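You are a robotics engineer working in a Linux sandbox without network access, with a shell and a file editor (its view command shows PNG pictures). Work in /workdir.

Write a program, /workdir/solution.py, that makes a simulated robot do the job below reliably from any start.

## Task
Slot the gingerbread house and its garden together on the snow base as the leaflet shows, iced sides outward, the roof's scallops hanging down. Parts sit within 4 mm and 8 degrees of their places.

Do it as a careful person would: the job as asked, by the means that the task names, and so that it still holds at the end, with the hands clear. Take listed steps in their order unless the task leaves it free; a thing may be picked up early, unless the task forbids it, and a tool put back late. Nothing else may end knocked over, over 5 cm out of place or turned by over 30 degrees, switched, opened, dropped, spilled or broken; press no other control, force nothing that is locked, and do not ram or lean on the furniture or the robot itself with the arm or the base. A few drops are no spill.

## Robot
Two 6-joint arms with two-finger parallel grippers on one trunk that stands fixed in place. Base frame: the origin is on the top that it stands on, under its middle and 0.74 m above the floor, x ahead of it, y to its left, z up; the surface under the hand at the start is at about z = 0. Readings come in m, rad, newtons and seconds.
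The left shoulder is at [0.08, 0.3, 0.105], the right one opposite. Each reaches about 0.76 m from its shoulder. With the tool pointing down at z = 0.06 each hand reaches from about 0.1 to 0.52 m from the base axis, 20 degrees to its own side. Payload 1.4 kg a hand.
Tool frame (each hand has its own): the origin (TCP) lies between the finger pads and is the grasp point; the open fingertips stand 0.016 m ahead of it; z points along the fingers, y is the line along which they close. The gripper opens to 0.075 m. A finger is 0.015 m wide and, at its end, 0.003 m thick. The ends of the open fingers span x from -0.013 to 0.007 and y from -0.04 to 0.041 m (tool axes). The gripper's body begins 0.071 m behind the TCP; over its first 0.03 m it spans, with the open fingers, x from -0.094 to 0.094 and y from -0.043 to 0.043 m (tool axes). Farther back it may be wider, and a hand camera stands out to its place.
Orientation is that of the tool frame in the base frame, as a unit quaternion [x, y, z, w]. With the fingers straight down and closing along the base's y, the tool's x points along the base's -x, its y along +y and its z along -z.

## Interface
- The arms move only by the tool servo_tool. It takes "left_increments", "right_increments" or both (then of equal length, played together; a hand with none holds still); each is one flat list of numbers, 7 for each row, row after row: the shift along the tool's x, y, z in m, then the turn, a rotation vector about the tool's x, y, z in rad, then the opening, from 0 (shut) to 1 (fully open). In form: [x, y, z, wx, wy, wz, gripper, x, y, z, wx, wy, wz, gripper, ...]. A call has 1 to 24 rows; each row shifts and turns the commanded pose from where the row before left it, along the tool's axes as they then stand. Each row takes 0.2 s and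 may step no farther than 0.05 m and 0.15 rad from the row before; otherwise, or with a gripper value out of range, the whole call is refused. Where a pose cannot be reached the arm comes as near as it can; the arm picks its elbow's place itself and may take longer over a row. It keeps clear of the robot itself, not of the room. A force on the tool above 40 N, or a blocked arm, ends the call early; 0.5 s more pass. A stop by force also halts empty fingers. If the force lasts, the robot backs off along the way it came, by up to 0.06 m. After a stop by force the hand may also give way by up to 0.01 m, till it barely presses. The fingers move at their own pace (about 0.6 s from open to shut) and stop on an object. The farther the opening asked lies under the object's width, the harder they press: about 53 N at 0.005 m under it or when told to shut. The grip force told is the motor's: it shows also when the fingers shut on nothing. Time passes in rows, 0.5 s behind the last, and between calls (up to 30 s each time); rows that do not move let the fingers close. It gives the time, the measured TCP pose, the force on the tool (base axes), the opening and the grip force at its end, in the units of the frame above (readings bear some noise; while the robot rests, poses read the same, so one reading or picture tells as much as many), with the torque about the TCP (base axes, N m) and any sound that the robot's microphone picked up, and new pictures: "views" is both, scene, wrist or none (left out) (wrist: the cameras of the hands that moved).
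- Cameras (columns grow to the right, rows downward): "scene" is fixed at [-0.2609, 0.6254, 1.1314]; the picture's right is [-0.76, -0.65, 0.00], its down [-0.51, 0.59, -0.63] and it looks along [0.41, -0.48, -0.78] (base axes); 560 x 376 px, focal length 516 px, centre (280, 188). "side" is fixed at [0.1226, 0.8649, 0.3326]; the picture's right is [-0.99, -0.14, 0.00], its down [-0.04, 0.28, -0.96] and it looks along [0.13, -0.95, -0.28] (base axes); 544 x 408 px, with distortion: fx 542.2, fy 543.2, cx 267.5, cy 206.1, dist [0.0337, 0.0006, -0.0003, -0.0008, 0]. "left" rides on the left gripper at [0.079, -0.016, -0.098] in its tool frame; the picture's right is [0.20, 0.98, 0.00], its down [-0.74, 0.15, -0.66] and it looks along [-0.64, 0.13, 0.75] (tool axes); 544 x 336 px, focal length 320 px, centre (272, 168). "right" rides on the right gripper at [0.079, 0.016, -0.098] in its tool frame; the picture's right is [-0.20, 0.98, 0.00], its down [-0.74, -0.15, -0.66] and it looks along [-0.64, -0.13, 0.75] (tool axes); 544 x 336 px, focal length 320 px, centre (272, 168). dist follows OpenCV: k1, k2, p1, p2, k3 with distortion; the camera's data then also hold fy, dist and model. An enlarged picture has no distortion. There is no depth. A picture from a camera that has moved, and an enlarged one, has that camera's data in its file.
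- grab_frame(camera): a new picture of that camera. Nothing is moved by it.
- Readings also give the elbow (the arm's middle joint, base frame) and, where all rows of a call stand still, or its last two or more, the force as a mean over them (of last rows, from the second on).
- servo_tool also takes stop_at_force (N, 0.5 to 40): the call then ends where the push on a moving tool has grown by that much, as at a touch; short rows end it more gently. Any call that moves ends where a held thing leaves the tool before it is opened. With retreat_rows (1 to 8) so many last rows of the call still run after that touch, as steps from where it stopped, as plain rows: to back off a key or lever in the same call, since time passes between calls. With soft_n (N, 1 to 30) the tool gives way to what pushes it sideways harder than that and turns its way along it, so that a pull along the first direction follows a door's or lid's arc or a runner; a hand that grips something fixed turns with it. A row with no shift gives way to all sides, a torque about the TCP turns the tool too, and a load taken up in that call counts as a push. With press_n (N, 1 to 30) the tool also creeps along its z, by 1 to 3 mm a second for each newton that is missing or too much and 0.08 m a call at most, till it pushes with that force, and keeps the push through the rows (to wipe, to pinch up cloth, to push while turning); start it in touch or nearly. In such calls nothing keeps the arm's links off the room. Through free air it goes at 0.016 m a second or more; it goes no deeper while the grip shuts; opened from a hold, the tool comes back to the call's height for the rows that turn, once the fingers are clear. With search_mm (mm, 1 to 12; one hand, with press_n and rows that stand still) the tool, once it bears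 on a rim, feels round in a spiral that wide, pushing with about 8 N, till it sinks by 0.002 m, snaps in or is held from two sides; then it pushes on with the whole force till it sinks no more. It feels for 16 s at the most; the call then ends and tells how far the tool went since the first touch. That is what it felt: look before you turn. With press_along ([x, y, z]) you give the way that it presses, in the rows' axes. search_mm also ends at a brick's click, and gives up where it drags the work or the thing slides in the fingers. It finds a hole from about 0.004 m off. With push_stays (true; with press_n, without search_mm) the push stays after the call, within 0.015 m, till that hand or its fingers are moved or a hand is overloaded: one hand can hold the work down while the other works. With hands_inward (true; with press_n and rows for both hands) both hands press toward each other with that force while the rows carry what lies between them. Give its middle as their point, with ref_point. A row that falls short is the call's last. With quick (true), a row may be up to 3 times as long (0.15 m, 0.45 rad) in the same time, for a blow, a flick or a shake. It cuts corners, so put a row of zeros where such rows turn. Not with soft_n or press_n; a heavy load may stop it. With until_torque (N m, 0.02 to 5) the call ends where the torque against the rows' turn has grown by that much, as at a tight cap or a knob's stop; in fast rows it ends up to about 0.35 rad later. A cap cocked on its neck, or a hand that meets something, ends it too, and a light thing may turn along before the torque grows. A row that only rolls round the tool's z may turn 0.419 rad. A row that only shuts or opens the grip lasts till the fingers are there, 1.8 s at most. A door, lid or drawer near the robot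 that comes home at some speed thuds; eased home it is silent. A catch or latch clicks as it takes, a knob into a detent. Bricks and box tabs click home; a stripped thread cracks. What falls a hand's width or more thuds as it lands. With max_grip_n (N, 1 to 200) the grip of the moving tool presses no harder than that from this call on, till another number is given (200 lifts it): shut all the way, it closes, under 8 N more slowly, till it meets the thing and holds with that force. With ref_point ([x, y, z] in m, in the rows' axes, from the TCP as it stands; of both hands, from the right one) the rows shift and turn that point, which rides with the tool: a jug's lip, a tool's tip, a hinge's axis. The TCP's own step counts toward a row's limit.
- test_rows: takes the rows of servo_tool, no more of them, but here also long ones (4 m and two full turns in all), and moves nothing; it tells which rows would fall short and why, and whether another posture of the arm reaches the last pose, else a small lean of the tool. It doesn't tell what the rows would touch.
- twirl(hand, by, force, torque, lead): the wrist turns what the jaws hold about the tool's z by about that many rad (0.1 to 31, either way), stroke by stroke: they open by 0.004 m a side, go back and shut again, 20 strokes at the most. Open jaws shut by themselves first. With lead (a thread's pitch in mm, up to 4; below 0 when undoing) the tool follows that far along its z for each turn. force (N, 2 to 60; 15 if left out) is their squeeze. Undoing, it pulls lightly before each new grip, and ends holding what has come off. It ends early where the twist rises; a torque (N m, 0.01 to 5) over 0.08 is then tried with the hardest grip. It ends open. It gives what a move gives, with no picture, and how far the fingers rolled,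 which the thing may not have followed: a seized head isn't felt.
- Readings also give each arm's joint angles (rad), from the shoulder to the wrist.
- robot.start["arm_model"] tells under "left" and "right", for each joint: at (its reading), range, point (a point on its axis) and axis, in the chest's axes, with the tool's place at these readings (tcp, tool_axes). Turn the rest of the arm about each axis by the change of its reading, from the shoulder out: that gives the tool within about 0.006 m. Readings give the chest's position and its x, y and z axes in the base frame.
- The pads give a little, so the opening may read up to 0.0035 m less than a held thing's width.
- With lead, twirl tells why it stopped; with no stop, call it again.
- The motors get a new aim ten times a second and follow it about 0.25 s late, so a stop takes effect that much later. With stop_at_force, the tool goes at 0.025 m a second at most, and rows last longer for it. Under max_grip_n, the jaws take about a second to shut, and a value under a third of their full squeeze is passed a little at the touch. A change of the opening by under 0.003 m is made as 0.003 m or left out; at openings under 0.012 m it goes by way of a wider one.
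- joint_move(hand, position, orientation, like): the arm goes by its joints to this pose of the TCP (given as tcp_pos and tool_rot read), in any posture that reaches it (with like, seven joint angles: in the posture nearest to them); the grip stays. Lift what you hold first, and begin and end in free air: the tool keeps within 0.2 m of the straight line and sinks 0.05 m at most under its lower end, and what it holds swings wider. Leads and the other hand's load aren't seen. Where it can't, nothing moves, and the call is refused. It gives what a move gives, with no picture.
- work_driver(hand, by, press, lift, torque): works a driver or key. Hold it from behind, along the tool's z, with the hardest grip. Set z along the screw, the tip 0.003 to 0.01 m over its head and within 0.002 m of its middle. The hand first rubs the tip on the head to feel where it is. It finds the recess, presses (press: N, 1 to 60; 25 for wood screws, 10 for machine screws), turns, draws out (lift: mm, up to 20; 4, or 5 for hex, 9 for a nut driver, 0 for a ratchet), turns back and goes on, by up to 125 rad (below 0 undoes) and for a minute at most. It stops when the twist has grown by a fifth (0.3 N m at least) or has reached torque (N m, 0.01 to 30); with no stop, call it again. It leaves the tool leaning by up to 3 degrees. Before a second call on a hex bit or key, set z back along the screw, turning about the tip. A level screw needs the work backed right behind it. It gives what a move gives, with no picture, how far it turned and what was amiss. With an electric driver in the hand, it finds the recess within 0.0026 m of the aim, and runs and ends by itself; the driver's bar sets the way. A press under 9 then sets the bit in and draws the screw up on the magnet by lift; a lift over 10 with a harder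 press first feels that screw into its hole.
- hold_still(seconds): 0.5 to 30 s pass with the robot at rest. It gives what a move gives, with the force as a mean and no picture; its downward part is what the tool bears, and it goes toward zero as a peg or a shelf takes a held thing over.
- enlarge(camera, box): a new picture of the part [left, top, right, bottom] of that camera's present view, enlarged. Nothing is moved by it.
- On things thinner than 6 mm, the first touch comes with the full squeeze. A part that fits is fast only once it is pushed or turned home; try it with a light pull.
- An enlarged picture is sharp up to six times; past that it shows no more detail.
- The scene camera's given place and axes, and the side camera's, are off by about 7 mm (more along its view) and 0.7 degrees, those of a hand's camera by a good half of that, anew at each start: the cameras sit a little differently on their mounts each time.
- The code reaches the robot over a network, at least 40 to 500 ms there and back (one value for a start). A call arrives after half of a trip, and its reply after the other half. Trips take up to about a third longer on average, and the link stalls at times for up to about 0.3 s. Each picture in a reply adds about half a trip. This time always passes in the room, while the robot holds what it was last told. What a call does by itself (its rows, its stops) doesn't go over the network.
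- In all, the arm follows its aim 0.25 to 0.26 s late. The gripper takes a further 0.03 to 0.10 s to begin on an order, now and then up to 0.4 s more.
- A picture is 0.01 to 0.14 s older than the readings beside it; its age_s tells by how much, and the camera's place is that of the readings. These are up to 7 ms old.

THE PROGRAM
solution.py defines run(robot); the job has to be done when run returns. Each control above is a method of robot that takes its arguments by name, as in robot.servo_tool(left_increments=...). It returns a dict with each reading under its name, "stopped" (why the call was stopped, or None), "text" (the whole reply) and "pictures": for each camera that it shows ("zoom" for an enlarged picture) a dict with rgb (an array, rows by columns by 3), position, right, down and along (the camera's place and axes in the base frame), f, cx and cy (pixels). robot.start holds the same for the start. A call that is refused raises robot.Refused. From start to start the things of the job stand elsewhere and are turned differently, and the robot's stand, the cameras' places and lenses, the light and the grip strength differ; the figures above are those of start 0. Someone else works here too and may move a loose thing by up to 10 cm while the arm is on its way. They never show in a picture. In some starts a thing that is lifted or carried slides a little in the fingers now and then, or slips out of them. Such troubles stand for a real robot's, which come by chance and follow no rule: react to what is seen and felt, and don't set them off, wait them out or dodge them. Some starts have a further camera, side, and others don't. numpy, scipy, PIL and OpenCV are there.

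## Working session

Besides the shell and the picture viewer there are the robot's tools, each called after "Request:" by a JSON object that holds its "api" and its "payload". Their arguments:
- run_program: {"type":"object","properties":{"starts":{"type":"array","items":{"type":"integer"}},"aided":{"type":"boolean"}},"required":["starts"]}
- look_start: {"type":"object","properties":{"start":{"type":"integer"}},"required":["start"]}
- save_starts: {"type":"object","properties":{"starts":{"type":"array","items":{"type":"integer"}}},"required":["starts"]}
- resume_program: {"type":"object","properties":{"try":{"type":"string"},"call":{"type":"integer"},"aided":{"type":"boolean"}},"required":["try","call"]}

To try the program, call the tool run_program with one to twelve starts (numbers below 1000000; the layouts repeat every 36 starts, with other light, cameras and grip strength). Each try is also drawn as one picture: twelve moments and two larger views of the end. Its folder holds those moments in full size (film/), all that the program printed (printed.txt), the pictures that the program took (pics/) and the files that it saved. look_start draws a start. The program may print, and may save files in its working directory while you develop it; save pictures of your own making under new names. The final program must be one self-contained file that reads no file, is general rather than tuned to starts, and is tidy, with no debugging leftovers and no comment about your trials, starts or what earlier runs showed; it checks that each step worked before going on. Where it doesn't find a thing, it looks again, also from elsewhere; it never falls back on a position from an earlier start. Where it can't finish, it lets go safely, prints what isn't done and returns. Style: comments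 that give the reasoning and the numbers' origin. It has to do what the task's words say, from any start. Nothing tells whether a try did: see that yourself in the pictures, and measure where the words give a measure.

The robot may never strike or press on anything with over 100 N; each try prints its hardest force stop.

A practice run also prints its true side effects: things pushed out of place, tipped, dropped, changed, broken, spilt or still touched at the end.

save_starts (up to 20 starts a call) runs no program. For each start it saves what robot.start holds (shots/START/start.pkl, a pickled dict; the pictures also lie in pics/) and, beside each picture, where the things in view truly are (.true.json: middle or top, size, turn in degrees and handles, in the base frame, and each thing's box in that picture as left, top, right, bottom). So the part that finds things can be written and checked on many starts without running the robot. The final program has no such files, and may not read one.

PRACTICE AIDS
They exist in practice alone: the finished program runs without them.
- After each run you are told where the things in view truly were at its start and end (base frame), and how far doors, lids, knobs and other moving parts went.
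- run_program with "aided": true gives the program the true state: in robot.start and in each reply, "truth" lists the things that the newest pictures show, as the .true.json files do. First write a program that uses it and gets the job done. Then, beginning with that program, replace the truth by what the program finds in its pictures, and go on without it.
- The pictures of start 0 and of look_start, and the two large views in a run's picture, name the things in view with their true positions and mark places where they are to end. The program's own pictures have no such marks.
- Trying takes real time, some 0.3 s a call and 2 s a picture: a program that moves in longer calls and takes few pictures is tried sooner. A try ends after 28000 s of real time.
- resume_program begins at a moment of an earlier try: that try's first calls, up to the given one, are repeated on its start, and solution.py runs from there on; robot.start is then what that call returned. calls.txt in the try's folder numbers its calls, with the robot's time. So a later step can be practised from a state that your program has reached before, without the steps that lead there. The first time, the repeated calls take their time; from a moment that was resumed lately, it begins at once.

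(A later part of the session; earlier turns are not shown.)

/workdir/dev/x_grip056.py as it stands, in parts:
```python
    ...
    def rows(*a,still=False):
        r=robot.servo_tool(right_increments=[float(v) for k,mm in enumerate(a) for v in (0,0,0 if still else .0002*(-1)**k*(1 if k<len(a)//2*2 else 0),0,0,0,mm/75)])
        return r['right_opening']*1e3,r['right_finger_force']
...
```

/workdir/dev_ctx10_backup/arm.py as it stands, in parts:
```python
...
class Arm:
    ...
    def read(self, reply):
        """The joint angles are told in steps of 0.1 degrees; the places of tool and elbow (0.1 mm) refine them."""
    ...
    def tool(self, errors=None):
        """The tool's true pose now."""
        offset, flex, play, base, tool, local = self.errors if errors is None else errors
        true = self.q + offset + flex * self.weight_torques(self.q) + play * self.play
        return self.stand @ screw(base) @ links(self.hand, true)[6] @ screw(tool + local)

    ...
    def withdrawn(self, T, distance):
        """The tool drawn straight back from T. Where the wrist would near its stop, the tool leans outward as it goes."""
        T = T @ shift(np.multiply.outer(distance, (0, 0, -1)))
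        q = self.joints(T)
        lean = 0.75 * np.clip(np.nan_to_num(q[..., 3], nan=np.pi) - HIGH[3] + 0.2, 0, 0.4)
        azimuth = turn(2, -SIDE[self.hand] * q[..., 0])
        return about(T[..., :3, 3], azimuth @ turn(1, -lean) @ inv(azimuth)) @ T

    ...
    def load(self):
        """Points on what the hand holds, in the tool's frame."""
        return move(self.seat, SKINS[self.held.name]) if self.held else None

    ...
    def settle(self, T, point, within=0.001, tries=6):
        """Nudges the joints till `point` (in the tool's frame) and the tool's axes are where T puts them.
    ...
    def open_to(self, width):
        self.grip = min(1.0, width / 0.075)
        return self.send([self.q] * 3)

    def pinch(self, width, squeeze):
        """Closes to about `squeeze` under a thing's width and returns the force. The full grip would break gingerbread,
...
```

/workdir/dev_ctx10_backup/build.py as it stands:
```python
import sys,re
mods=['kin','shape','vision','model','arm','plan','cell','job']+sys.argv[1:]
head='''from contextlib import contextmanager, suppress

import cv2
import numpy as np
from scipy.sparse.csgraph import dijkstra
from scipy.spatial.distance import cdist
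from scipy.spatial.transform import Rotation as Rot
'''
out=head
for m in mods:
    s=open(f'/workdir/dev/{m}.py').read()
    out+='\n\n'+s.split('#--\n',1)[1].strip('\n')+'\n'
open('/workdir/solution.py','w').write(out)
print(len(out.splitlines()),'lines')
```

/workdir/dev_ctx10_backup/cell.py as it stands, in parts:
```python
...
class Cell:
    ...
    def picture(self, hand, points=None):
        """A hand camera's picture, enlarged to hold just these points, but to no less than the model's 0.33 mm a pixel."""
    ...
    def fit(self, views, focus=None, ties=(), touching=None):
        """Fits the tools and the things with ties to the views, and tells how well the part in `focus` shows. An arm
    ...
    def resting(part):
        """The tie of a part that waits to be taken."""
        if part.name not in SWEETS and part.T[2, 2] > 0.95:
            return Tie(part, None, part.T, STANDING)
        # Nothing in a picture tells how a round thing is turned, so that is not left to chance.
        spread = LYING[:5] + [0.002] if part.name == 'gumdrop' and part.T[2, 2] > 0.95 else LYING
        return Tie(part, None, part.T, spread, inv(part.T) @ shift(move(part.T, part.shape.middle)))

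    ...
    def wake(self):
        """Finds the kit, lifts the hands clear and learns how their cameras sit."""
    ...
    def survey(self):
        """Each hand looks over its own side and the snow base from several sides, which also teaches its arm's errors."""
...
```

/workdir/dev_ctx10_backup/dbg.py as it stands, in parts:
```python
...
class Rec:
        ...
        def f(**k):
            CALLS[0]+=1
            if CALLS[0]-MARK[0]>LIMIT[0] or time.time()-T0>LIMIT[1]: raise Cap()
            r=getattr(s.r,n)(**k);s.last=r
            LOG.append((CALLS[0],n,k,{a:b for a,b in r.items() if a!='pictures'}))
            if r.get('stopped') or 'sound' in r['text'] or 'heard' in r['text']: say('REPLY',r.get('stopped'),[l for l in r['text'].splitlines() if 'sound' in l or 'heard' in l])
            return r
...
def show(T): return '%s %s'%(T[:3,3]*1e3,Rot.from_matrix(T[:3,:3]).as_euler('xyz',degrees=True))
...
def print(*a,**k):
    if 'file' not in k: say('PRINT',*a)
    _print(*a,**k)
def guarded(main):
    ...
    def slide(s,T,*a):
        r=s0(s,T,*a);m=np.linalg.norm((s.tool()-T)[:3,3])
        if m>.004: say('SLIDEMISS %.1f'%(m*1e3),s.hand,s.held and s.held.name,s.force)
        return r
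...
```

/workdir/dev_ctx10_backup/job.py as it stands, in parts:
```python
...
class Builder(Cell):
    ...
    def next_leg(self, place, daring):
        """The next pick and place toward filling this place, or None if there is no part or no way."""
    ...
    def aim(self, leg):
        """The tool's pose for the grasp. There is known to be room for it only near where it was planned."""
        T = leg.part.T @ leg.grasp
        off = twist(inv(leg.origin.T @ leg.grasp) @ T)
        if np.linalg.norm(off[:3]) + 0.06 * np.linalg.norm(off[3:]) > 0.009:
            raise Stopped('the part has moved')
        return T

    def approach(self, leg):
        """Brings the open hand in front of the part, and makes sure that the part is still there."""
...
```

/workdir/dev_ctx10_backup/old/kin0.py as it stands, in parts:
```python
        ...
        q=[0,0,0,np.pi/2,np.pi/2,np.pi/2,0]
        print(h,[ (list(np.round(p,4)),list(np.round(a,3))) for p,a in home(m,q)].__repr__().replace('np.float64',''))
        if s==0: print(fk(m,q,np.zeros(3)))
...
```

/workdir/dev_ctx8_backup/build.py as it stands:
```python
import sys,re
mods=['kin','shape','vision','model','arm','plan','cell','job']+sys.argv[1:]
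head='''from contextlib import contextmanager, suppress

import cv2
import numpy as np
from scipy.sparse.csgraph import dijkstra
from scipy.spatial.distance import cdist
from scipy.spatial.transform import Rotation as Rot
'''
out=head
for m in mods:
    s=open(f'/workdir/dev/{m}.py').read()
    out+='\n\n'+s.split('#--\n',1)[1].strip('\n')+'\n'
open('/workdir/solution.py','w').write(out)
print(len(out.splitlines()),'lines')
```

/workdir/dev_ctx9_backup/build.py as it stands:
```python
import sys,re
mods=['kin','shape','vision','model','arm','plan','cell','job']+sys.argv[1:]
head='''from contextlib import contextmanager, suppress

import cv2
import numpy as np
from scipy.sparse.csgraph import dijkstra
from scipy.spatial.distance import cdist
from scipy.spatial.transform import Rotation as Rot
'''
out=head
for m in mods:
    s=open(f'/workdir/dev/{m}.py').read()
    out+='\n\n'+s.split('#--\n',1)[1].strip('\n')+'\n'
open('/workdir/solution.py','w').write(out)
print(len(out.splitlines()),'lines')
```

```bash
cat > /tmp/pin3.py <<'E'
import pickle,glob,sys,numpy as np,collections
out=collections.defaultdict(list)
for d in sorted(glob.glob('/workdir/runs/0*_start*')):
    if not any(d.split('/')[-1].startswith(a) for a in sys.argv[1:]): continue
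    try: L=pickle.load(open(d+'/calls.pkl','rb'))
    except: continue
    prev=None;pk=None
    for i,(n,name,k,r) in enumerate(L):
        if name=='servo_tool':
            h='left' if 'left_increments' in k else 'right';rows=np.reshape(k[h+'_increments'],(-1,7))
            if len(rows)==2 and abs(rows[0,2]-.0002)<1e-9 and abs(rows[0,0])+abs(rows[0,3])==0 and rows[0,6]*75>12 and 'pinch' in open(d+'/log.txt').read(200000):
                a=rows[:,6]*75
                nxt=[x for x in L[i+1:i+6] if x[1]=='servo_tool'][:1]
                out[round(a[0]/3)].append('%s %4d from %.1f ask %.1f/%.1f -> %.1f F%4.1f dt %.2f prev %s next %s'%(d.split('/')[-1].replace('_start',' '),n,prev[h+'_opening']*1e3,a[0],a[1],r[h+'_opening']*1e3,r[h+'_finger_force'],r['t']-lastt,pk,'%.1f/%.1f'%(nxt[0][3][h+'_opening']*1e3,nxt[0][3][h+'_finger_force']) if nxt else ''))
            prev=r;pk=len(rows)
        else: pk=name[:4]
        if 't' in r: lastt=r['t']
for k in sorted(out):
    print('\n'.join(out[k]));print()
E
python3 /tmp/pin3.py 051 052 054
```

```text
051 0  546 from 32.4 ask 16.4/17.7 -> 16.7 F 1.7 dt 1.40 prev 3 next 31.7/0.1
051 0  548 from 31.7 ask 15.7/17.0 -> 16.7 F 1.4 dt 2.10 prev 3 next 31.9/0.1
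051 0  550 from 31.9 ask 15.9/17.2 -> 17.6 F 0.0 dt 2.00 prev 3 next 31.7/0.0
051 0  552 from 31.7 ask 14.7/16.0 -> 15.7 F49.5 dt 1.40 prev 3 next 15.7/49.0
051 0  599 from 31.9 ask 15.9/17.2 -> 16.4 F 3.3 dt 1.30 prev 3 next 16.4/3.1
051 0  653 from 32.4 ask 16.4/17.7 -> 16.6 F 1.4 dt 1.20 prev 3 next 31.7/0.1
051 0  655 from 31.7 ask 15.7/17.0 -> 16.0 F13.1 dt 1.50 prev 3 next 16.0/13.5
051 0  699 from 32.0 ask 16.0/17.3 -> 16.6 F 3.0 dt 1.10 prev 3 next 16.6/2.7
051 1  564 from 32.0 ask 16.0/17.3 -> 17.4 F 0.1 dt 2.30 prev 3 next 32.4/0.2
051 1  566 from 32.4 ask 16.4/17.7 -> 16.6 F 1.8 dt 1.50 prev 3 next 31.6/0.0
051 1  568 from 31.6 ask 15.6/16.9 -> 16.2 F15.3 dt 1.70 prev 3 next 16.0/15.5
051 1  603 from 32.2 ask 16.2/17.5 -> 17.2 F 0.7 dt 2.40 prev 3 next 32.0/0.1
051 1  605 from 32.0 ask 16.0/17.3 -> 17.8 F 0.0 dt 2.30 prev 3 next 31.8/0.0
051 1  607 from 31.8 ask 15.8/17.1 -> 16.2 F14.3 dt 1.50 prev 3 next 16.2/14.0
051 1  667 from 32.2 ask 16.2/17.5 -> 17.6 F 0.1 dt 2.30 prev 3 next 32.4/0.1
051 1  669 from 32.4 ask 16.4/17.7 -> 16.8 F 1.7 dt 6.10 prev 3 next 31.8/0.1
051 1  671 from 31.8 ask 15.8/17.1 -> 17.4 F 0.1 dt 2.30 prev 3 next 32.4/0.0
051 1  673 from 32.4 ask 15.4/16.7 -> 16.2 F16.2 dt 1.80 prev 3 next 16.2/16.4
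051 1  720 from 32.2 ask 16.2/17.5 -> 17.6 F 0.2 dt 2.30 prev 3 next 32.4/0.0
051 1  722 from 32.4 ask 16.4/17.7 -> 16.6 F 1.3 dt 6.10 prev 3 next 31.6/0.2
051 1  724 from 31.6 ask 15.6/16.9 -> 16.6 F 1.8 dt 2.20 prev 3 next 31.6/0.0
051 1  726 from 31.6 ask 14.6/15.9 -> 16.0 F15.5 dt 1.80 prev 3 next 16.0/15.8
051 16  565 from 31.8 ask 15.8/17.1 -> 16.2 F 3.1 dt 1.20 prev 3 next 16.2/3.4
051 16  617 from 32.3 ask 16.3/17.6 -> 16.7 F 1.5 dt 5.70 prev 3 next 31.6/0.0
051 16  619 from 31.6 ask 15.6/16.9 -> 16.2 F 3.8 dt 1.30 prev 3 next 16.2/3.9
051 16  669 from 32.1 ask 16.1/17.4 -> 16.5 F 1.1 dt 1.20 prev 3 next 32.5/0.1
051 16  673 from 31.6 ask 15.6/16.9 -> 16.4 F 4.0 dt 1.20 prev 3 next 16.4/3.6
051 2  501 from 31.8 ask 15.8/17.1 -> 16.4 F 2.7 dt 1.20 prev 3 next 16.4/3.2
051 2  558 from 32.3 ask 16.3/17.6 -> 16.7 F 1.6 dt 1.30 prev 3 next 31.6/0.1
051 2  560 from 31.6 ask 15.6/16.9 -> 16.4 F 4.2 dt 1.30 prev 3 next 16.4/3.4
051 4  582 from 32.1 ask 16.1/17.4 -> 16.7 F 3.0 dt 1.30 prev 3 next 16.7/3.8
051 4  629 from 31.9 ask 15.9/17.2 -> 16.5 F 2.9 dt 1.20 prev 3 next 16.5/3.4
051 5  542 from 32.1 ask 16.1/17.4 -> 16.5 F 2.8 dt 1.30 prev 3 next 16.5/3.3
051 5  583 from 32.4 ask 16.4/17.7 -> 16.5 F 1.2 dt 1.30 prev 3 next 31.6/0.0
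051 5  585 from 31.6 ask 15.6/16.9 -> 16.2 F 3.6 dt 1.30 prev 3 next 16.2/3.4
051 5  635 from 32.4 ask 16.4/17.7 -> 16.7 F 2.2 dt 1.30 prev 3 next 16.7/1.9
051 5  697 from 32.1 ask 16.1/17.4 -> 16.2 F13.0 dt 1.30 prev 3 next 16.2/12.7
051 5  765 from 31.3 ask 16.3/17.6 -> 16.5 F 0.1 dt 5.90 prev 3 next 32.1/0.0
051 5  767 from 32.1 ask 15.1/16.4 -> 15.1 F12.4 dt 1.60 prev 3 next 15.1/12.7
054 0  554 from 32.0 ask 16.1/17.4 -> 17.6 F 0.2 dt 2.00 prev 3 next 31.7/0.1
054 0  556 from 31.7 ask 15.8/17.1 -> 16.6 F 4.4 dt 1.20 prev 3 next 16.6/4.5
054 0  599 from 32.0 ask 16.1/17.4 -> 16.6 F 3.1 dt 1.30 prev 3 next 16.6/2.9
054 0  651 from 31.7 ask 15.8/17.1 -> 16.4 F 3.5 dt 1.30 prev 3 next 16.4/3.1
054 0  698 from 31.5 ask 15.6/16.9 -> 17.3 F 0.0 dt 2.00 prev 3 next 32.2/0.0
054 0  700 from 32.2 ask 16.3/17.6 -> 16.6 F 0.8 dt 5.90 prev 3 next 32.6/0.1
054 0  702 from 32.6 ask 15.7/17.0 -> 16.4 F 4.0 dt 1.30 prev 3 next 16.4/3.7
054 1  608 from 31.8 ask 15.9/17.2 -> 16.8 F 0.2 dt 2.30 prev 3 next 31.8/0.1
054 1  610 from 31.8 ask 15.9/17.2 -> 16.0 F13.3 dt 1.70 prev 3 next 16.0/13.6
054 1  659 from 31.8 ask 15.9/17.2 -> 15.8 F13.7 dt 1.70 prev 3 next 15.8/13.7
054 1  710 from 32.0 ask 16.1/17.4 -> 16.4 F 3.1 dt 1.50 prev 3 next 16.4/3.2
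054 1  758 from 31.8 ask 15.9/17.2 -> 16.4 F 3.1 dt 1.50 prev 3 next 16.4/4.1
054 16  494 from 31.6 ask 15.7/17.0 -> 16.2 F 3.7 dt 1.20 prev 3 next 16.2/3.8
054 16  535 from 32.2 ask 16.3/17.6 -> 16.7 F 2.6 dt 1.20 prev 3 next 16.7/3.1
054 16  582 from 31.8 ask 15.9/17.2 -> 16.4 F 3.2 dt 1.20 prev 3 next 16.4/3.9
054 16  629 from 32.1 ask 16.2/17.5 -> 16.7 F 3.8 dt 1.10 prev 3 next 16.7/4.1
054 6  555 from 32.2 ask 16.3/17.6 -> 16.5 F 3.0 dt 1.20 prev 3 next 16.5/3.1
054 6 1189 from 32.2 ask 16.3/17.6 -> 16.5 F 2.2 dt 1.30 prev 3 next 16.5/2.8

051 0  544 from 32.4 ask 17.4/18.7 -> 17.5 F 0.0 dt 2.00 prev grab next 32.4/0.1
051 0  595 from 31.7 ask 16.7/18.0 -> 16.7 F 0.6 dt 1.30 prev 1 next 31.7/0.0
051 0  597 from 31.7 ask 16.7/18.0 -> 16.7 F 0.4 dt 1.30 prev 3 next 31.9/0.0
051 0  651 from 32.4 ask 17.4/18.7 -> 17.5 F 0.1 dt 1.20 prev 1 next 32.4/0.0
051 0  697 from 32.0 ask 17.0/18.3 -> 16.9 F 0.7 dt 1.30 prev 1 next 32.0/0.0
051 1  562 from 31.8 ask 16.8/18.1 -> 17.0 F 1.2 dt 6.10 prev 1 next 32.0/0.0
051 1  601 from 32.0 ask 17.0/18.3 -> 17.2 F 0.5 dt 1.70 prev 1 next 32.2/0.0
051 1  665 from 32.0 ask 17.0/18.3 -> 17.2 F 0.4 dt 6.10 prev 1 next 32.2/0.1
051 1  718 from 32.2 ask 17.2/18.5 -> 17.2 F 0.0 dt 1.50 prev 1 next 32.2/0.1
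051 1  777 from 35.0 ask 19.0/20.3 -> 19.6 F15.0 dt 1.80 prev 1 next 19.6/16.4
051 1  903 from 34.0 ask 19.0/20.3 -> 19.2 F 0.1 dt 1.60 prev 3 next 34.0/0.0
051 1  905 from 34.0 ask 19.0/20.3 -> 19.2 F 0.0 dt 1.50 prev 3 next 34.0/0.1
051 1  907 from 34.0 ask 19.0/20.3 -> 19.2 F 0.1 dt 1.50 prev 3 next 34.0/0.1
051 1  909 from 34.0 ask 18.0/19.3 -> 18.0 F 0.1 dt 1.50 prev 3 next 34.0/0.1
051 16  520 from 32.5 ask 16.5/17.8 -> 16.8 F 2.6 dt 1.10 prev 1 next 16.8/2.0
051 16  561 from 31.6 ask 16.6/17.9 -> 16.8 F 1.1 dt 1.20 prev 1 next 31.6/0.2
051 16  563 from 31.6 ask 16.6/17.9 -> 16.8 F 0.6 dt 5.80 prev 3 next 31.8/0.2
051 16  615 from 32.3 ask 17.3/18.6 -> 17.4 F 0.0 dt 1.20 prev 1 next 32.3/0.2
051 16  667 from 31.9 ask 16.9/18.2 -> 17.1 F 1.6 dt 1.20 prev 1 next 32.1/0.0
051 16  671 from 32.5 ask 16.5/17.8 -> 16.7 F 1.4 dt 1.20 prev 3 next 31.6/0.0
051 16  719 from 32.3 ask 19.3/20.6 -> 19.9 F 3.2 dt 1.50 prev grab next 33.9/0.1
051 16  721 from 33.9 ask 18.9/20.2 -> 19.7 F 5.4 dt 1.20 prev 3 next 19.7/5.8
051 2  497 from 31.8 ask 16.8/18.1 -> 16.8 F 0.1 dt 1.30 prev 1 next 31.8/0.0
051 2  499 from 31.8 ask 16.8/18.1 -> 16.8 F 0.0 dt 1.60 prev 3 next 31.8/0.1
051 2  556 from 32.3 ask 17.3/18.6 -> 17.4 F 0.1 dt 1.30 prev 1 next 32.3/0.0
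051 2  617 from 32.3 ask 19.3/20.6 -> 19.9 F 2.9 dt 1.30 prev 1 next 33.9/0.1
051 2  619 from 33.9 ask 18.9/20.2 -> 19.7 F 4.4 dt 1.30 prev 3 next 19.7/4.8
051 4  542 from 31.7 ask 16.7/18.0 -> 17.4 F 3.8 dt 1.30 prev 1 next 16.7/1.4
051 4  580 from 31.9 ask 16.9/18.2 -> 17.2 F 1.7 dt 1.30 prev 1 next 32.1/0.1
051 4  625 from 31.7 ask 16.7/18.0 -> 16.7 F 0.7 dt 1.30 prev 1 next 31.7/0.1
051 4  627 from 31.7 ask 16.7/18.0 -> 16.7 F 0.2 dt 1.30 prev 3 next 31.9/0.1
051 4  683 from 34.3 ask 19.3/20.6 -> 19.6 F15.2 dt 1.30 prev 1 next 19.6/15.3
051 5  540 from 31.9 ask 16.9/18.2 -> 17.0 F 0.4 dt 1.20 prev 1 next 32.1/0.1
051 5  581 from 32.4 ask 17.4/18.7 -> 17.3 F 0.0 dt 1.30 prev 1 next 32.4/0.2
051 5  633 from 32.4 ask 17.4/18.7 -> 17.3 F 0.1 dt 1.20 prev 1 next 32.4/0.0
051 5  695 from 32.1 ask 17.1/18.4 -> 17.0 F 0.0 dt 1.30 prev 1 next 32.1/0.0
051 5  761 from 31.9 ask 16.9/18.2 -> 17.0 F 0.7 dt 1.40 prev 1 next 31.6/0.1
051 5  763 from 31.6 ask 16.6/17.9 -> 16.7 F 0.8 dt 5.90 prev 3 next 31.3/0.1
051 5  812 from 35.1 ask 19.1/20.4 -> 20.0 F 4.1 dt 1.20 prev 1 next 20.0/4.4
054 0  550 from 31.7 ask 16.8/18.1 -> 16.9 F 1.8 dt 1.80 prev grab next 31.9/0.1
054 0  552 from 31.9 ask 17.0/18.3 -> 17.1 F 1.2 dt 1.30 prev 3 next 32.0/0.0
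054 0  595 from 32.6 ask 16.7/18.0 -> 16.7 F 1.5 dt 1.30 prev 1 next 31.9/0.1
054 0  597 from 31.9 ask 17.0/18.3 -> 16.9 F 0.6 dt 1.00 prev 3 next 32.0/0.0
054 0  647 from 32.6 ask 16.7/18.0 -> 16.6 F 0.6 dt 1.90 prev grab next 31.7/0.0
054 0  649 from 31.7 ask 16.8/18.1 -> 16.7 F 0.2 dt 1.20 prev 3 next 31.7/0.1
054 0  694 from 32.4 ask 17.5/18.8 -> 17.5 F 0.1 dt 1.20 prev 1 next 32.4/0.0
054 0  696 from 32.4 ask 16.5/17.8 -> 16.6 F 1.1 dt 1.30 prev 3 next 31.5/0.1
054 0  749 from 32.2 ask 19.3/20.6 -> 20.5 F 0.1 dt 1.70 prev 1 next 33.5/0.1
054 0  753 from 33.5 ask 18.6/19.9 -> 18.5 F 0.0 dt 1.30 prev 3 next 33.5/0.0
054 0  755 from 33.5 ask 18.6/19.9 -> 18.5 F 0.0 dt 1.30 prev 3 next 33.5/0.0
054 0  757 from 33.5 ask 18.6/19.9 -> 18.5 F 0.1 dt 1.20 prev 3 next 33.5/0.1
054 0  759 from 33.5 ask 18.6/19.9 -> 18.5 F 0.0 dt 1.30 prev 3 next 33.5/0.1
054 1  604 from 31.8 ask 16.9/18.2 -> 16.8 F 0.0 dt 1.50 prev 1 next 31.8/0.0
054 1  606 from 31.8 ask 16.9/18.2 -> 16.8 F 0.3 dt 1.50 prev 3 next 31.8/0.0
054 1  655 from 31.8 ask 16.9/18.2 -> 16.8 F 0.0 dt 1.50 prev 1 next 31.8/0.0
054 1  657 from 31.8 ask 16.9/18.2 -> 16.8 F 0.1 dt 1.50 prev 3 next 31.8/0.0
054 1  708 from 31.8 ask 16.9/18.2 -> 17.0 F 1.1 dt 1.50 prev 1 next 32.0/0.2
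054 1  754 from 32.4 ask 17.5/18.8 -> 17.6 F 0.1 dt 1.50 prev 1 next 32.4/0.0
054 1  756 from 32.4 ask 16.5/17.8 -> 16.8 F 1.4 dt 1.70 prev 3 next 31.8/0.1
054 1  804 from 32.4 ask 19.5/20.8 -> 20.0 F 3.1 dt 1.50 prev 1 next 20.0/3.4
054 16  490 from 32.5 ask 16.6/17.9 -> 16.7 F 0.8 dt 1.20 prev 1 next 31.6/0.1
054 16  492 from 31.6 ask 16.7/18.0 -> 16.7 F 0.5 dt 1.20 prev 3 next 31.6/0.0
054 16  533 from 32.2 ask 17.3/18.6 -> 17.4 F 0.1 dt 1.20 prev 1 next 32.2/0.0
054 16  578 from 31.6 ask 16.7/18.0 -> 16.8 F 1.0 dt 1.20 prev 1 next 31.8/0.0
054 16  580 from 31.8 ask 16.9/18.2 -> 16.8 F 0.4 dt 1.20 prev 3 next 31.8/0.1
054 16  627 from 31.8 ask 16.9/18.2 -> 17.1 F 1.4 dt 1.20 prev 1 next 32.1/0.0
054 16  679 from 34.0 ask 19.1/20.4 -> 19.7 F 5.2 dt 1.30 prev 3 next 19.7/5.2
054 6  553 from 31.9 ask 17.0/18.3 -> 17.1 F 0.9 dt 1.90 prev grab next 32.2/0.0
054 6  599 from 31.6 ask 16.7/18.0 -> 16.8 F 2.4 dt 1.20 prev 1 next 16.8/2.5
054 6  655 from 31.6 ask 16.7/18.0 -> 17.1 F 2.5 dt 1.60 prev 1 next 17.1/3.0
054 6  707 from 33.9 ask 19.0/20.3 -> 19.6 F16.5 dt 1.70 prev 1 next 19.6/17.3
054 6 1150 from 31.9 ask 17.0/18.3 -> 17.1 F 1.9 dt 1.20 prev 1 next 17.1/1.5
054 6 1187 from 32.2 ask 17.3/18.6 -> 17.1 F 0.1 dt 1.30 prev 1 next 32.2/0.0

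051 1  901 from 33.6 ask 19.6/20.9 -> 22.0 F 0.0 dt 2.60 prev 1 next 34.0/0.1
054 0  751 from 33.5 ask 19.6/20.9 -> 19.4 F 0.0 dt 1.30 prev 3 next 33.5/0.1
054 16  677 from 34.7 ask 19.8/21.1 -> 20.0 F 2.0 dt 1.50 prev grab next 34.0/0.0

051 0  496 from 49.9 ask 34.9/36.2 -> 35.6 F14.5 dt 1.50 prev 1 next 35.6/14.8
051 1  502 from 49.8 ask 35.8/37.1 -> 36.0 F 1.0 dt 6.10 prev 1 next 50.0/0.2
051 1  504 from 50.0 ask 35.0/36.3 -> 35.2 F14.1 dt 1.50 prev 3 next 35.2/14.2
051 16  462 from 49.8 ask 35.8/37.1 -> 36.0 F 0.8 dt 1.20 prev 1 next 50.0/0.0
051 16  464 from 50.0 ask 35.0/36.3 -> 35.7 F 4.3 dt 1.20 prev 3 next 35.7/4.3
051 2  409 from 49.8 ask 35.8/37.1 -> 36.0 F 0.9 dt 1.30 prev 1 next 50.0/0.0
051 2  411 from 50.0 ask 35.0/36.3 -> 35.8 F 5.2 dt 1.30 prev 3 next 35.8/4.0
051 2  454 from 50.0 ask 35.0/36.3 -> 35.7 F 3.9 dt 1.20 prev 1 next 35.7/3.5
051 4  484 from 49.9 ask 34.9/36.2 -> 35.9 F 5.0 dt 1.30 prev 1 next 35.9/5.2
051 5  480 from 49.7 ask 35.7/37.0 -> 35.9 F 0.6 dt 5.90 prev 1 next 50.0/0.1
051 5  482 from 50.0 ask 35.0/36.3 -> 35.9 F 4.0 dt 1.30 prev 3 next 35.9/4.7
054 0  501 from 49.9 ask 35.0/36.3 -> 35.8 F 5.0 dt 1.30 prev 1 next 35.8/5.4
054 1  550 from 49.8 ask 35.9/37.2 -> 36.0 F 0.4 dt 1.50 prev 1 next 50.0/0.0
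054 1  552 from 50.0 ask 35.1/36.4 -> 35.2 F13.6 dt 1.50 prev 3 next 35.2/14.4
054 16  436 from 49.8 ask 35.9/37.2 -> 36.0 F 0.7 dt 1.20 prev 1 next 50.0/0.0
054 16  438 from 50.0 ask 35.1/36.4 -> 35.8 F 5.0 dt 1.20 prev 3 next 35.8/5.0
054 6  506 from 49.8 ask 35.9/37.2 -> 36.1 F 1.1 dt 1.20 prev 1 next 50.1/0.0
054 6  508 from 50.1 ask 35.2/36.5 -> 35.8 F 5.5 dt 1.30 prev 3 next 35.8/5.2
```

```bash
cd /workdir/runs; tail -32 055_start5/solution.py; cat 055_start5/printed.txt | cut -c1-400; cat 056_start1/printed.txt | cut -c1-500
```

```text
import numpy as np
def run(robot):
    def rows(*a,still=False):
        r=robot.servo_tool(right_increments=[float(v) for k,mm in enumerate(a) for v in (0,0,0 if still else .0002*(-1)**k*(1 if k<len(a)//2*2 else 0),0,0,0,mm/75)])
        return r['right_opening']*1e3,r['right_finger_force']
    W=16.6
    def series(name,f,n=14):
        out=[]
        for k in range(n): out.append(f(k))
        print(name,' '.join(out))
    def s1(k,far=14,under=1.0):
        p,_=rows(W+far+.3*(k%3),still=True);aim=p+round(W-under-p);o,F=rows(aim+.1,aim+1.4);return '%.1f>%.1f/%.0f'%(aim,o,F)
    series('cur',s1,24)
    series('far30',lambda k:s1(k,30),16)
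    series('near5',lambda k:s1(k,5),12)
    def s2(k,far):
        p,_=rows(W+far,still=True);a=W-.1*k+.3;o,F=rows(a,a);return '%.1f>%.1f/%.0f'%(a,o,F)
    series('single14',lambda k:s2(k,14))
    series('single4',lambda k:s2(k,4))
    def s3(k):
        rows(W+8,still=True);p,_=rows(W+2,still=True);a=p-1.7;o,F=rows(a,a);return '%.1f,%.1f>%.1f/%.0f'%(p,a,o,F)
    series('min3',s3)
    rows(32,still=True)
cur 15.4>16.2/4 15.3>16.2/5 16.1>16.5/2 15.5>16.2/4 15.3>16.2/5 16.1>16.5/3 15.5>16.2/4 15.3>16.2/4 16.1>16.5/2 15.5>16.2/4 15.3>16.2/5 16.1>16.5/1 15.5>16.2/4 15.3>16.2/5 16.1>16.5/2 15.5>16.2/4 16.1>16.5/2 15.6>16.2/3 15.2>15.9/5 16.1>16.5/2 15.3>15.7/13 15.8>16.2/3 15.3>16.2/4 16.1>16.5/2
far30 15.4>16.2/4 16.0>16.5/2 15.5>16.2/4 15.2>15.9/4 16.0>16.5/2 15.5>16.2/4 15.2>15.9/4 16.0>16.5/2 15.5>16.2/4 15.2>16.2/5 16.0>16.5/2 15.5>16.2/4 15.2>15.9/4 16.0>16.5/3 15.5>16.2/4 15.2>15.9/5
near5 15.9>16.2/2 15.4>15.9/3 15.9>16.2/2 15.3>15.9/3 15.9>16.2/1 16.1>16.2/0 15.3>15.7/3 15.6>15.9/2 15.9>16.2/1 15.1>15.7/3 15.6>15.9/2 15.9>16.2/1
single14 16.9>17.0/0 16.8>17.0/0 16.7>17.0/0 16.6>17.0/0 16.5>16.2/0 16.4>16.2/0 16.3>16.2/0 16.2>16.2/0 16.1>16.2/0 16.0>16.2/0 15.9>16.2/0 15.8>16.2/0 15.7>16.2/0 15.6>16.2/0
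single4 16.9>17.0/0 16.8>17.0/0 16.7>17.0/0 16.6>16.2/0 16.5>16.2/0 16.4>16.2/0 16.3>16.2/0 16.2>16.2/0 16.1>16.2/0 16.0>16.2/0 15.9>16.2/0 15.8>16.2/0 15.7>16.2/0 15.6>15.7/2
min3 18.6,16.9>18.6/0 18.6,16.9>18.6/0 18.6,16.9>18.6/0 18.6,16.9>18.6/0 18.6,16.9>18.6/0 18.6,16.9>18.6/0 18.6,16.9>18.6/0 18.6,16.9>18.6/0 18.6,16.9>18.6/0 18.6,16.9>18.6/0 18.6,16.9>18.6/0 18.6,16.9>18.6/0 18.6,16.9>18.6/0 18.6,16.9>18.6/0
cur 1 6 1 0 1 1 0 1 5 1 1 5 1 1 5 1 1 5 1 0 5 1 0 6 0 1 5 0 1 5
far30 6 6 6 1 1 6 6 6 6 6 7 5 6 1 5 6 6 5 6 0 6 6 6 1 1 6 6 6 0 5
near5 6 0 6 1 6 1 6 6 1 5 5 0 5 5 0 6 6 6 6 1 5 6 1 5 6 6 0 6 6 0
single14 28.3>28.0/0 28.2>28.0/0 28.1>28.0/0 28.1>28.2/0 28.0>28.2/0 27.9>28.2/0 27.8>28.2/0 27.7>28.2/0 27.7>28.0/5 27.6>27.8/58 27.5>27.8/58 27.4>28.0/6 27.3>28.0/5 27.3>28.0/6 27.2>28.0/12 27.1>28.0/12 27.0>28.0/12 26.9>28.0/12 26.9>28.0/12 26.8>28.0/18 26.7>28.0/18 26.6>28.0/18 26.5>28.0/18 26.5>28.0/11
single4 28.3>28.0/1 28.2>28.0/0 28.1>28.0/0 28.1>28.0/0 28.0>28.2/1 27.9>28.2/0 27.8>28.2/0 27.7>28.2/0 27.7>28.0/5 27.6>27.8/58 27.5>27.8/58 27.4>28.0/6 27.3>28.0/6 27.3>28.0/6 27.2>28.0/12 27.1>28.0/12 27.0>28.0/12 26.9>28.0/12 26.9>28.0/12 26.8>28.0/18 26.7>28.0/18 26.6>28.0/18 26.5>28.0/17 26.5>28.0/12
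```

```bash
cd /workdir/dev; cat > x.py <<'E'
from dbg import *
#--
LIMIT[0]=5000
def main(robot):
    b=Builder(robot);b.wake();b.survey()
    for place,W,under in ((b.places[7],.0166,.0009),(b.places[9],.020,.0008)):
        leg=b.next_leg(place,0);arm=leg.arm;b.approach(leg)
        arm.slide(b.aim(leg));b.fit([b.picture(arm.hand)],b.resting(leg.part));arm.settle(b.aim(leg),np.zeros(3),.0012)
        print(place.name,show(leg.part.T),show(arm.tool()))
        for far in ((14,22,30) if W<.018 else (30,22,14)):
            out=[]
            for k in range(20):
                arm.open_to(W+far/1000+.0003*(k%3));t=robot.last['t'];p=arm.opening*1e3
                F=arm.pinch(W,under*1000/1000);out.append('%.1f>%.1f/%.0f(%.1f)'%(arm.grip*75-1.4,arm.opening*1e3,F,robot.last['t']-t))
            print(far,' '.join(out))
        arm.open_to(leg.opening);arm.slide(arm.withdrawn(arm.tool(),leg.back))
run=guarded(main)
E
python3 build.py dbg x
```

```text
2228 lines
```

Request:
{"api": "run_program", "payload": {"starts": [1,6]}}

```text
start 1: the program ran to its end; ended at 646 s after 339 calls; force stops 0; side effects: none; picture: runs/057_start1/film.png
truly, at the start (base frame, m): gingerbread side wall middle [0.24, 0.25, 0.047], turned -90.0 degrees; gingerbread side wall middle [0.31, 0.25, 0.047], turned -90.0 degrees; gingerbread door gable middle [0.4, -0.2, 0.071], turned -90.0 degrees; gingerbread window gable middle [0.475, -0.2, 0.071], turned -90.0 degrees; gingerbread roof panel middle [0.39, 0.25, 0.045], turned -90.0 degrees; gingerbread roof panel middle [0.465, 0.25, 0.045], turned -90.0 degrees; gingerbread ridge strip middle [0.3, 0.392, 0.026], turned -90.0 degrees; gingerbread chimney middle [0.22, -0.331, 0.027], turned 45.0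 degrees; gumdrop middle [0.278, -0.219, 0.02], turned -85.0 degrees; peppermint stick middle [0.385, -0.345, 0.042], turned -90.0 degrees; gingerbread fence middle [0.24, -0.155, 0.03], turned -90.0 degrees; gumdrop middle [0.367, -0.204, 0.02], turned 131.0 degrees; peppermint stick middle [0.455, -0.345, 0.042], turned -90.0 degrees; gingerbread fence middle [0.24, -0.245, 0.03], turned -90.0 degrees; gingerbread fir tree middle [0.32, -0.155, 0.05], turned -90.0 degrees; gingerbread man middle [0.32, -0.24, 0.047], turned -90.0 degrees
truly, at the end (base frame, m): gingerbread side wall middle [0.24, 0.25, 0.047], turned -90.0 degrees; gingerbread side wall middle [0.31, 0.25, 0.047], turned -90.0 degrees; gingerbread door gable middle [0.4, -0.2, 0.071], turned -90.0 degrees; gingerbread window gable middle [0.475, -0.2, 0.071], turned -90.0 degrees; gingerbread roof panel middle [0.39, 0.25, 0.045], turned -90.0 degrees; gingerbread roof panel middle [0.465, 0.25, 0.045], turned -90.0 degrees; gingerbread ridge strip middle [0.3, 0.392, 0.026], turned -90.0 degrees; gingerbread chimney middle [0.219, -0.331, 0.027], turned 43.0 degrees; gumdrop middle [0.278, -0.221, 0.02], turned -89.0 degrees; peppermint stick middle [0.385, -0.345, 0.042], turned -90.0 degrees; gingerbread fence middle [0.24, -0.155, 0.03], turned -90.0 degrees; gumdrop middle [0.367, -0.204, 0.02], turned 131.0 degrees; peppermint stick middle [0.455, -0.345, 0.042], turned -90.0 degrees; gingerbread fence middle [0.24, -0.245, 0.03], turned -90.0 degrees; gingerbread fir tree middle [0.32, -0.155, 0.05], turned -90.0 degrees; gingerbread man middle [0.32, -0.24, 0.047], turned -90.0 degrees
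back gumdrop [ 278.  -218.4    9. ] [ 0.   0.1 18.4] [ 278.7 -210.2   30. ] [-179.6   29.7   78.6]
14 15.8>17.4/0(2.2) 15.4>16.0/15(1.5) 15.8>17.4/0(2.3) 15.4>16.4/4(1.7) 15.2>16.0/15(1.7) 15.8>17.4/0(2.3) 15.4>16.0/15(1.5) 16.0>16.4/4(1.5) 15.6>16.4/5(1.5) 15.4>16.4/5(1.5) 15.2>16.0/14(1.8) 16.0>16.4/3(1.5) 15.4>16.0/15(1.8) 16.0>16.4/3(1.5) 15.6>16.4/5(1.5) 15.4>16.4/6(1.5) 15.2>16.0/15(1.7) 16.0>16.4/3(1.4) 15.4>16.0/15(1.8) 16.0>16.4/3(1.5)
22 15.4>16.4/5(1.5) 16.2>16.6/2(6.1) 15.6>16.0/14(1.5) 16.0>16.4/4(1.5) 15.4>16.0/14(1.7) 16.0>16.4/3(1.5) 15.4>16.0/14(1.7) 16.0>16.4/3(1.6) 15.6>16.4/5(1.5) 16.2>17.6/0(2.2) 15.4>16.0/15(1.8) 15.8>16.0/14(1.7) 16.0>16.4/3(1.5) 15.4>16.4/5(1.5) 16.2>17.6/0(2.5) 15.4>16.0/15(1.7) 15.8>16.4/3(1.5) 15.4>16.4/4(1.6) 16.2>16.6/2(6.1) 15.6>16.0/14(1.5)
30 15.8>16.4/3(1.7) 15.4>16.2/5(1.5) 15.8>16.4/5(1.6) 16.2>16.4/2(1.5) 15.4>15.8/14(1.7) 15.8>16.4/3(1.5) 15.4>16.2/5(1.5) 15.8>16.0/12(2.0) 15.8>17.4/0(2.2) 15.4>16.2/5(1.7) 16.0>16.4/2(1.8) 16.0>16.0/12(1.9) 15.8>17.0/0(2.2) 15.8>16.6/1(1.5) 16.0>16.0/13(1.9) 15.8>16.4/3(1.5) 15.4>16.2/4(1.5) 16.0>16.4/2(6.2) 15.4>16.6/1(2.3) 15.6>16.4/4(1.5)
chimney [ 221.9 -329.9    8.9] [-0.2  0.3 43.6] [ 217.1 -334.4   33.4] [-179.6   29.8 -136.5]
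30 18.8>19.6/16(2.0) 19.6>19.8/2(1.6) 18.8>19.8/5(1.5) 18.8>19.8/5(1.5) 18.8>19.8/6(1.5) 18.8>19.8/5(1.6) 18.8>19.8/6(1.5) 18.8>19.8/6(1.5) 18.8>19.8/6(1.5) 18.8>19.6/16(1.5) 19.6>19.8/2(1.5) 18.8>19.6/16(1.7) 19.6>19.8/2(1.5) 18.8>19.6/15(1.7) 19.6>19.8/2(1.5) 18.8>19.8/5(1.5) 18.8>19.8/6(1.5) 18.8>19.8/5(1.5) 18.8>19.8/6(1.5) 18.8>19.8/6(1.5)
22 18.8>19.6/16(1.5) 19.6>19.8/2(1.5) 18.8>19.6/16(1.7) 19.6>19.8/2(1.5) 18.8>19.6/17(1.7) 19.6>19.8/2(1.6) 18.8>19.6/16(1.7) 19.6>19.8/2(1.5) 18.8>19.6/16(1.6) 19.6>19.8/2(1.5) 18.8>19.6/16(1.7) 19.6>19.8/2(1.6) 18.8>19.6/16(1.7) 19.6>19.8/3(1.5) 18.8>19.6/16(1.8) 19.6>19.8/2(1.5) 18.8>19.6/16(1.8) 19.6>19.8/2(1.5) 18.8>19.6/16(1.8) 19.6>19.8/2(1.5)
14 18.8>19.6/16(1.7) 19.6>19.8/2(1.6) 18.8>19.6/16(1.7) 19.6>19.8/2(1.5) 18.8>19.6/16(2.2) 19.6>19.8/3(1.5) 18.8>19.6/16(1.7) 19.6>19.8/1(1.5) 18.8>19.6/16(1.7) 19.6>19.8/2(1.3) 18.8>19.6/16(1.7) 19.6>19.8/2(1.6) 18.8>19.6/16(1.8) 19.6>19.8/2(1.7) 18.8>19.6/16(1.7) 19.6>19.8/2(1.5) 18.8>19.6/16(1.7) 19.6>19.8/3(1.5) 18.8>19.6/16(1.7) 19.6>19.8/2(1.5)

start 6: the program ran to its end; ended at 354 s after 197 calls; force stops 0; side effects: none; picture: runs/057_start6/film.png
truly, at the start (base frame, m): gingerbread side wall middle [0.24, 0.25, 0.047], turned -90.0 degrees; gingerbread side wall middle [0.31, 0.25, 0.047], turned -90.0 degrees; gingerbread door gable middle [0.4, -0.2, 0.071], turned -90.0 degrees; gingerbread window gable middle [0.475, -0.2, 0.071], turned -90.0 degrees; gingerbread roof panel middle [0.39, 0.25, 0.045], turned -90.0 degrees; gingerbread roof panel middle [0.465, 0.25, 0.045], turned -90.0 degrees; gingerbread ridge strip middle [0.3, 0.392, 0.026], turned -90.0 degrees; gingerbread chimney middle [0.452, -0.31, 0.027], turned -139.0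 degrees; gumdrop middle [0.201, -0.137, 0.011], turned 70.0 degrees; peppermint stick middle [0.385, -0.345, 0.042], turned -90.0 degrees; gingerbread fence middle [0.24, -0.155, 0.03], turned -90.0 degrees; gumdrop middle [0.28, -0.121, 0.02], turned 37.0 degrees; peppermint stick middle [0.455, -0.345, 0.042], turned -90.0 degrees; gingerbread fence middle [0.24, -0.245, 0.03], turned -90.0 degrees; gingerbread fir tree middle [0.32, -0.155, 0.05], turned -90.0 degrees; gingerbread man middle [0.32, -0.24, 0.047], turned -90.0 degrees
truly, at the end (base frame, m): gingerbread side wall middle [0.24, 0.25, 0.047], turned -90.0 degrees; gingerbread side wall middle [0.31, 0.25, 0.047], turned -90.0 degrees; gingerbread door gable middle [0.4, -0.2, 0.071], turned -90.0 degrees; gingerbread window gable middle [0.475, -0.2, 0.071], turned -90.0 degrees; gingerbread roof panel middle [0.39, 0.25, 0.045], turned -90.0 degrees; gingerbread roof panel middle [0.465, 0.25, 0.045], turned -90.0 degrees; gingerbread ridge strip middle [0.3, 0.392, 0.026], turned -90.0 degrees; gingerbread chimney middle [0.452, -0.31, 0.027], turned -139.0 degrees; gumdrop middle [0.201, -0.137, 0.011], turned 70.0 degrees; peppermint stick middle [0.385, -0.345, 0.042], turned -90.0 degrees; gingerbread fence middle [0.24, -0.155, 0.03], turned -90.0 degrees; gumdrop middle [0.28, -0.123, 0.02], turned 40.0 degrees; peppermint stick middle [0.455, -0.345, 0.042], turned -90.0 degrees; gingerbread fence middle [0.24, -0.245, 0.03], turned -90.0 degrees; gingerbread fir tree middle [0.32, -0.155, 0.05], turned -90.0 degrees; gingerbread man middle [0.32, -0.24, 0.047], turned -90.0 degrees
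back gumdrop [ 279.5 -121.4    8.8] [-0.  -0.   9.7] [ 272.5 -121.3   32.4] [-180.    30.   174.7]
14 15.9>16.5/3(5.9) 15.5>16.2/6(1.3) 16.1>16.5/2(5.8) 15.5>15.7/14(1.2) 15.8>16.0/14(1.3) 15.8>15.7/14(1.3) 15.8>15.7/14(1.3) 15.8>16.0/14(1.2) 15.8>16.0/14(1.2) 15.8>15.7/14(1.3) 15.8>15.7/15(1.3) 15.8>15.7/14(1.3) 15.8>16.0/15(1.2) 15.8>16.0/14(1.2) 15.8>16.0/15(1.3) 15.8>16.0/14(1.3) 15.8>16.0/14(1.3) 15.8>16.0/15(1.3) 15.8>16.0/14(1.3) 15.8>16.0/15(1.2)
22 15.9>16.5/4(1.2) 15.5>16.2/5(1.3) 16.2>16.5/2(1.3) 15.6>16.2/4(1.3) 16.2>16.5/2(5.9) 15.5>16.2/4(1.3) 15.4>16.2/5(1.3) 16.2>16.5/2(1.3) 15.5>15.7/15(1.2) 15.9>16.5/3(1.3) 15.5>16.2/5(1.3) 16.2>16.5/1(1.5) 15.6>16.2/4(1.2) 16.2>16.5/1(1.4) 15.5>15.7/15(1.3) 15.9>16.5/3(1.3) 15.5>16.2/5(1.2) 16.2>16.5/2(1.2) 15.6>16.2/4(1.3) 16.2>16.5/2(1.5)
30 15.5>16.2/5(1.2) 15.3>15.7/15(1.6) 15.8>16.5/4(1.3) 15.5>16.2/5(1.3) 15.3>16.2/6(1.2) 15.3>16.2/5(1.3) 16.2>16.5/2(1.3) 15.5>16.2/5(1.3) 15.3>15.7/14(1.3) 15.8>16.5/3(1.2) 15.3>16.2/5(1.3) 15.3>16.2/6(1.3) 16.2>16.5/2(1.3) 15.5>16.2/4(1.2) 15.3>16.2/6(1.2) 16.2>16.5/1(1.2) 15.5>16.2/4(1.3) 15.3>16.2/6(1.3) 16.2>16.5/2(1.2) 15.5>15.7/14(1.3)
Traceback (most recent call last):
  File "solution.py", line 2161, in run
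    try: main(Rec(robot))
         ~~~~^^^^^^^^^^^^
  File "solution.py", line 2218, in main
    leg=b.next_leg(place,0);arm=leg.arm;b.approach(leg)
                                        ~~~~~~~~~~^^^^^
  File "solution.py", line 1776, in approach
    raise Lost(part)
<run_path>.Lost: <<run_path>.Thing object at 0x7f9a0a10b950>
```

```bash
cat > /tmp/pin4.py <<'E'
import pickle,glob,sys,numpy as np,collections
for d in sorted(glob.glob('/workdir/runs/057_start*')):
    L=pickle.load(open(d+'/calls.pkl','rb'));out=collections.defaultdict(list)
    for i,(n,name,k,r) in enumerate(L):
        if name=='servo_tool':
            h='left' if 'left_increments' in k else 'right';rows=np.reshape(k[h+'_increments'],(-1,7))
            if len(rows)==2 and abs(rows[0,2]-.0002)<1e-9:
                a=rows[:,6]*75;p=prev[h+'_opening']*1e3
                out[round(a[0])>17,round(p-a[0]),round(p,1),round(a[0],1)].append('%.0f%s'%(r[h+'_finger_force'],'' if r['t']-prev['t']<1.62 else "'"))
            prev=r
    print(d)
    for k in sorted(out): print('  ',k[1:],' '.join(out[k]))
print([l for l in L if l[1]=='servo_tool'][-8][3]['text'])
E
python3 /tmp/pin4.py | sed -E 's/np.float64//g; s/[()]//g'
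```

```text
/workdir/runs/057_start1
   15, 30.4, 15.5 15 4' 15 5 15' 6 15'
   15, 30.8, 15.9 0' 0'
   15, 31.0, 16.1 4 3 3 3 3
   16, 31.2, 15.3 15' 14' 15'
   16, 31.6, 15.7 5 5
   16, 31.8, 15.9 0'
   22, 38.2, 16.3 0' 2'
   23, 38.4, 15.5 5 14' 14' 15' 5 15'
   23, 38.6, 15.7 14
   23, 38.8, 15.9 14' 3
   23, 39.0, 16.1 4 3 3 3
   23, 39.2, 16.3 2' 0'
   24, 39.4, 15.5 4
   24, 39.6, 15.7 14 5
   30, 46.2, 16.3 2
   31, 46.4, 15.5 5 14' 5 5' 4 1'
   31, 46.6, 15.7 4
   31, 46.8, 15.9 3' 5 3 12' 0' 0' 1 3
   31, 47.0, 16.1 2' 12' 13' 2'
   14, 33.6, 19.7 2 2 2
   15, 33.8, 18.9 16' 16' 16' 16' 16' 16' 16'
   15, 34.6, 19.7 2 3 1 2 2' 3 2
   16, 34.8, 18.9 16' 16' 16'
   22, 41.6, 19.7 2 2 2
   23, 41.8, 18.9 16 17' 16' 16' 16' 16' 16'
   23, 42.6, 19.7 2 2 2 2 3 2 2
   24, 42.8, 18.9 16' 16 16'
   30, 49.6, 19.7 2
   31, 49.8, 18.9 16' 5 6 6 6 16 15' 5 6 6 6
   31, 50.6, 19.7 2 2 2
   32, 50.8, 18.9 5 5 6 16' 5
/workdir/runs/057_start6
   15, 30.5, 15.6 6 14
   15, 30.8, 15.9 14 14 14 14 14 14 15 14 15 14 15 14 14 15 14 15
   15, 31.1, 16.2 2'
   16, 31.9, 16.0 3'
   23, 38.4, 15.5 5
   23, 38.6, 15.7 4 4 4
   23, 38.9, 16.0 4 3 3
   23, 39.2, 16.3 2 2' 2 1 1 2 2
   24, 39.5, 15.6 5 4 15 5 15 5
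   30, 46.2, 16.3 2 2 1 2
   31, 46.5, 15.6 5 5 5 4 4 14
   31, 46.8, 15.9 4 3
   32, 47.3, 15.4 15 6 5 14 5 6 6 6
t: 337.1
left_tcp_pos: [0.2897, 0.3031, 0.1914]
left_tool_rot: [-0.001, 0.962, 0.006, 0.274]
left_wrist_force: [1.2, 0.8, 0.0]
left_wrist_torque: [-0.01, 0.02, 0.01]
left_opening: 0.075
left_finger_force: 0.2
left_joint angles: [-0.007, -0.469, 0.0, 1.965, 1.091, 1.578, -0.009]
left_elbow: [-0.0389, 0.299, 0.341]
right_tcp_pos: [0.28, -0.1295, 0.0328]
right_tool_rot: [-0.014, 0.963, -0.056, 0.264]
right_wrist_force: [-0.6, 0.0, 0.0]
right_wrist_torque: [-0.01, -0.02, -0.01]
right_opening: 0.0165
right_finger_force: 1.5
right_joint angles: [0.829, -0.063, 0.0, 2.285, 0.614, 2.03, 0.728]
right_elbow: [0.062, -0.2969, 0.369]
right joints allow a turn about the tool's z of: [1.222, -2.967]
chest position: [0.0001, -0.0, 0.1051]
chest axes: [[1.0, 0.0, 0.0], [0.0, 1.0, 0.0], [0.0, 0.0, 1.0]]
```

```bash
cd /workdir/runs/057_start6; tail -22 log.txt | cut -c1-170 | grep -v "^  File\|^    "; ls f*.jpg | tail -3
```

```text
<run_path>.Lost: <<run_path>.Thing object at 0x7f9a0a10b950>

[197 290] PRINT Traceback (most recent call last):
<run_path>.Lost: <<run_path>.Thing object at 0x7f9a0a10b950>

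[197 290] END cpu 45
f022.jpg
f023.jpg
f024.jpg
```

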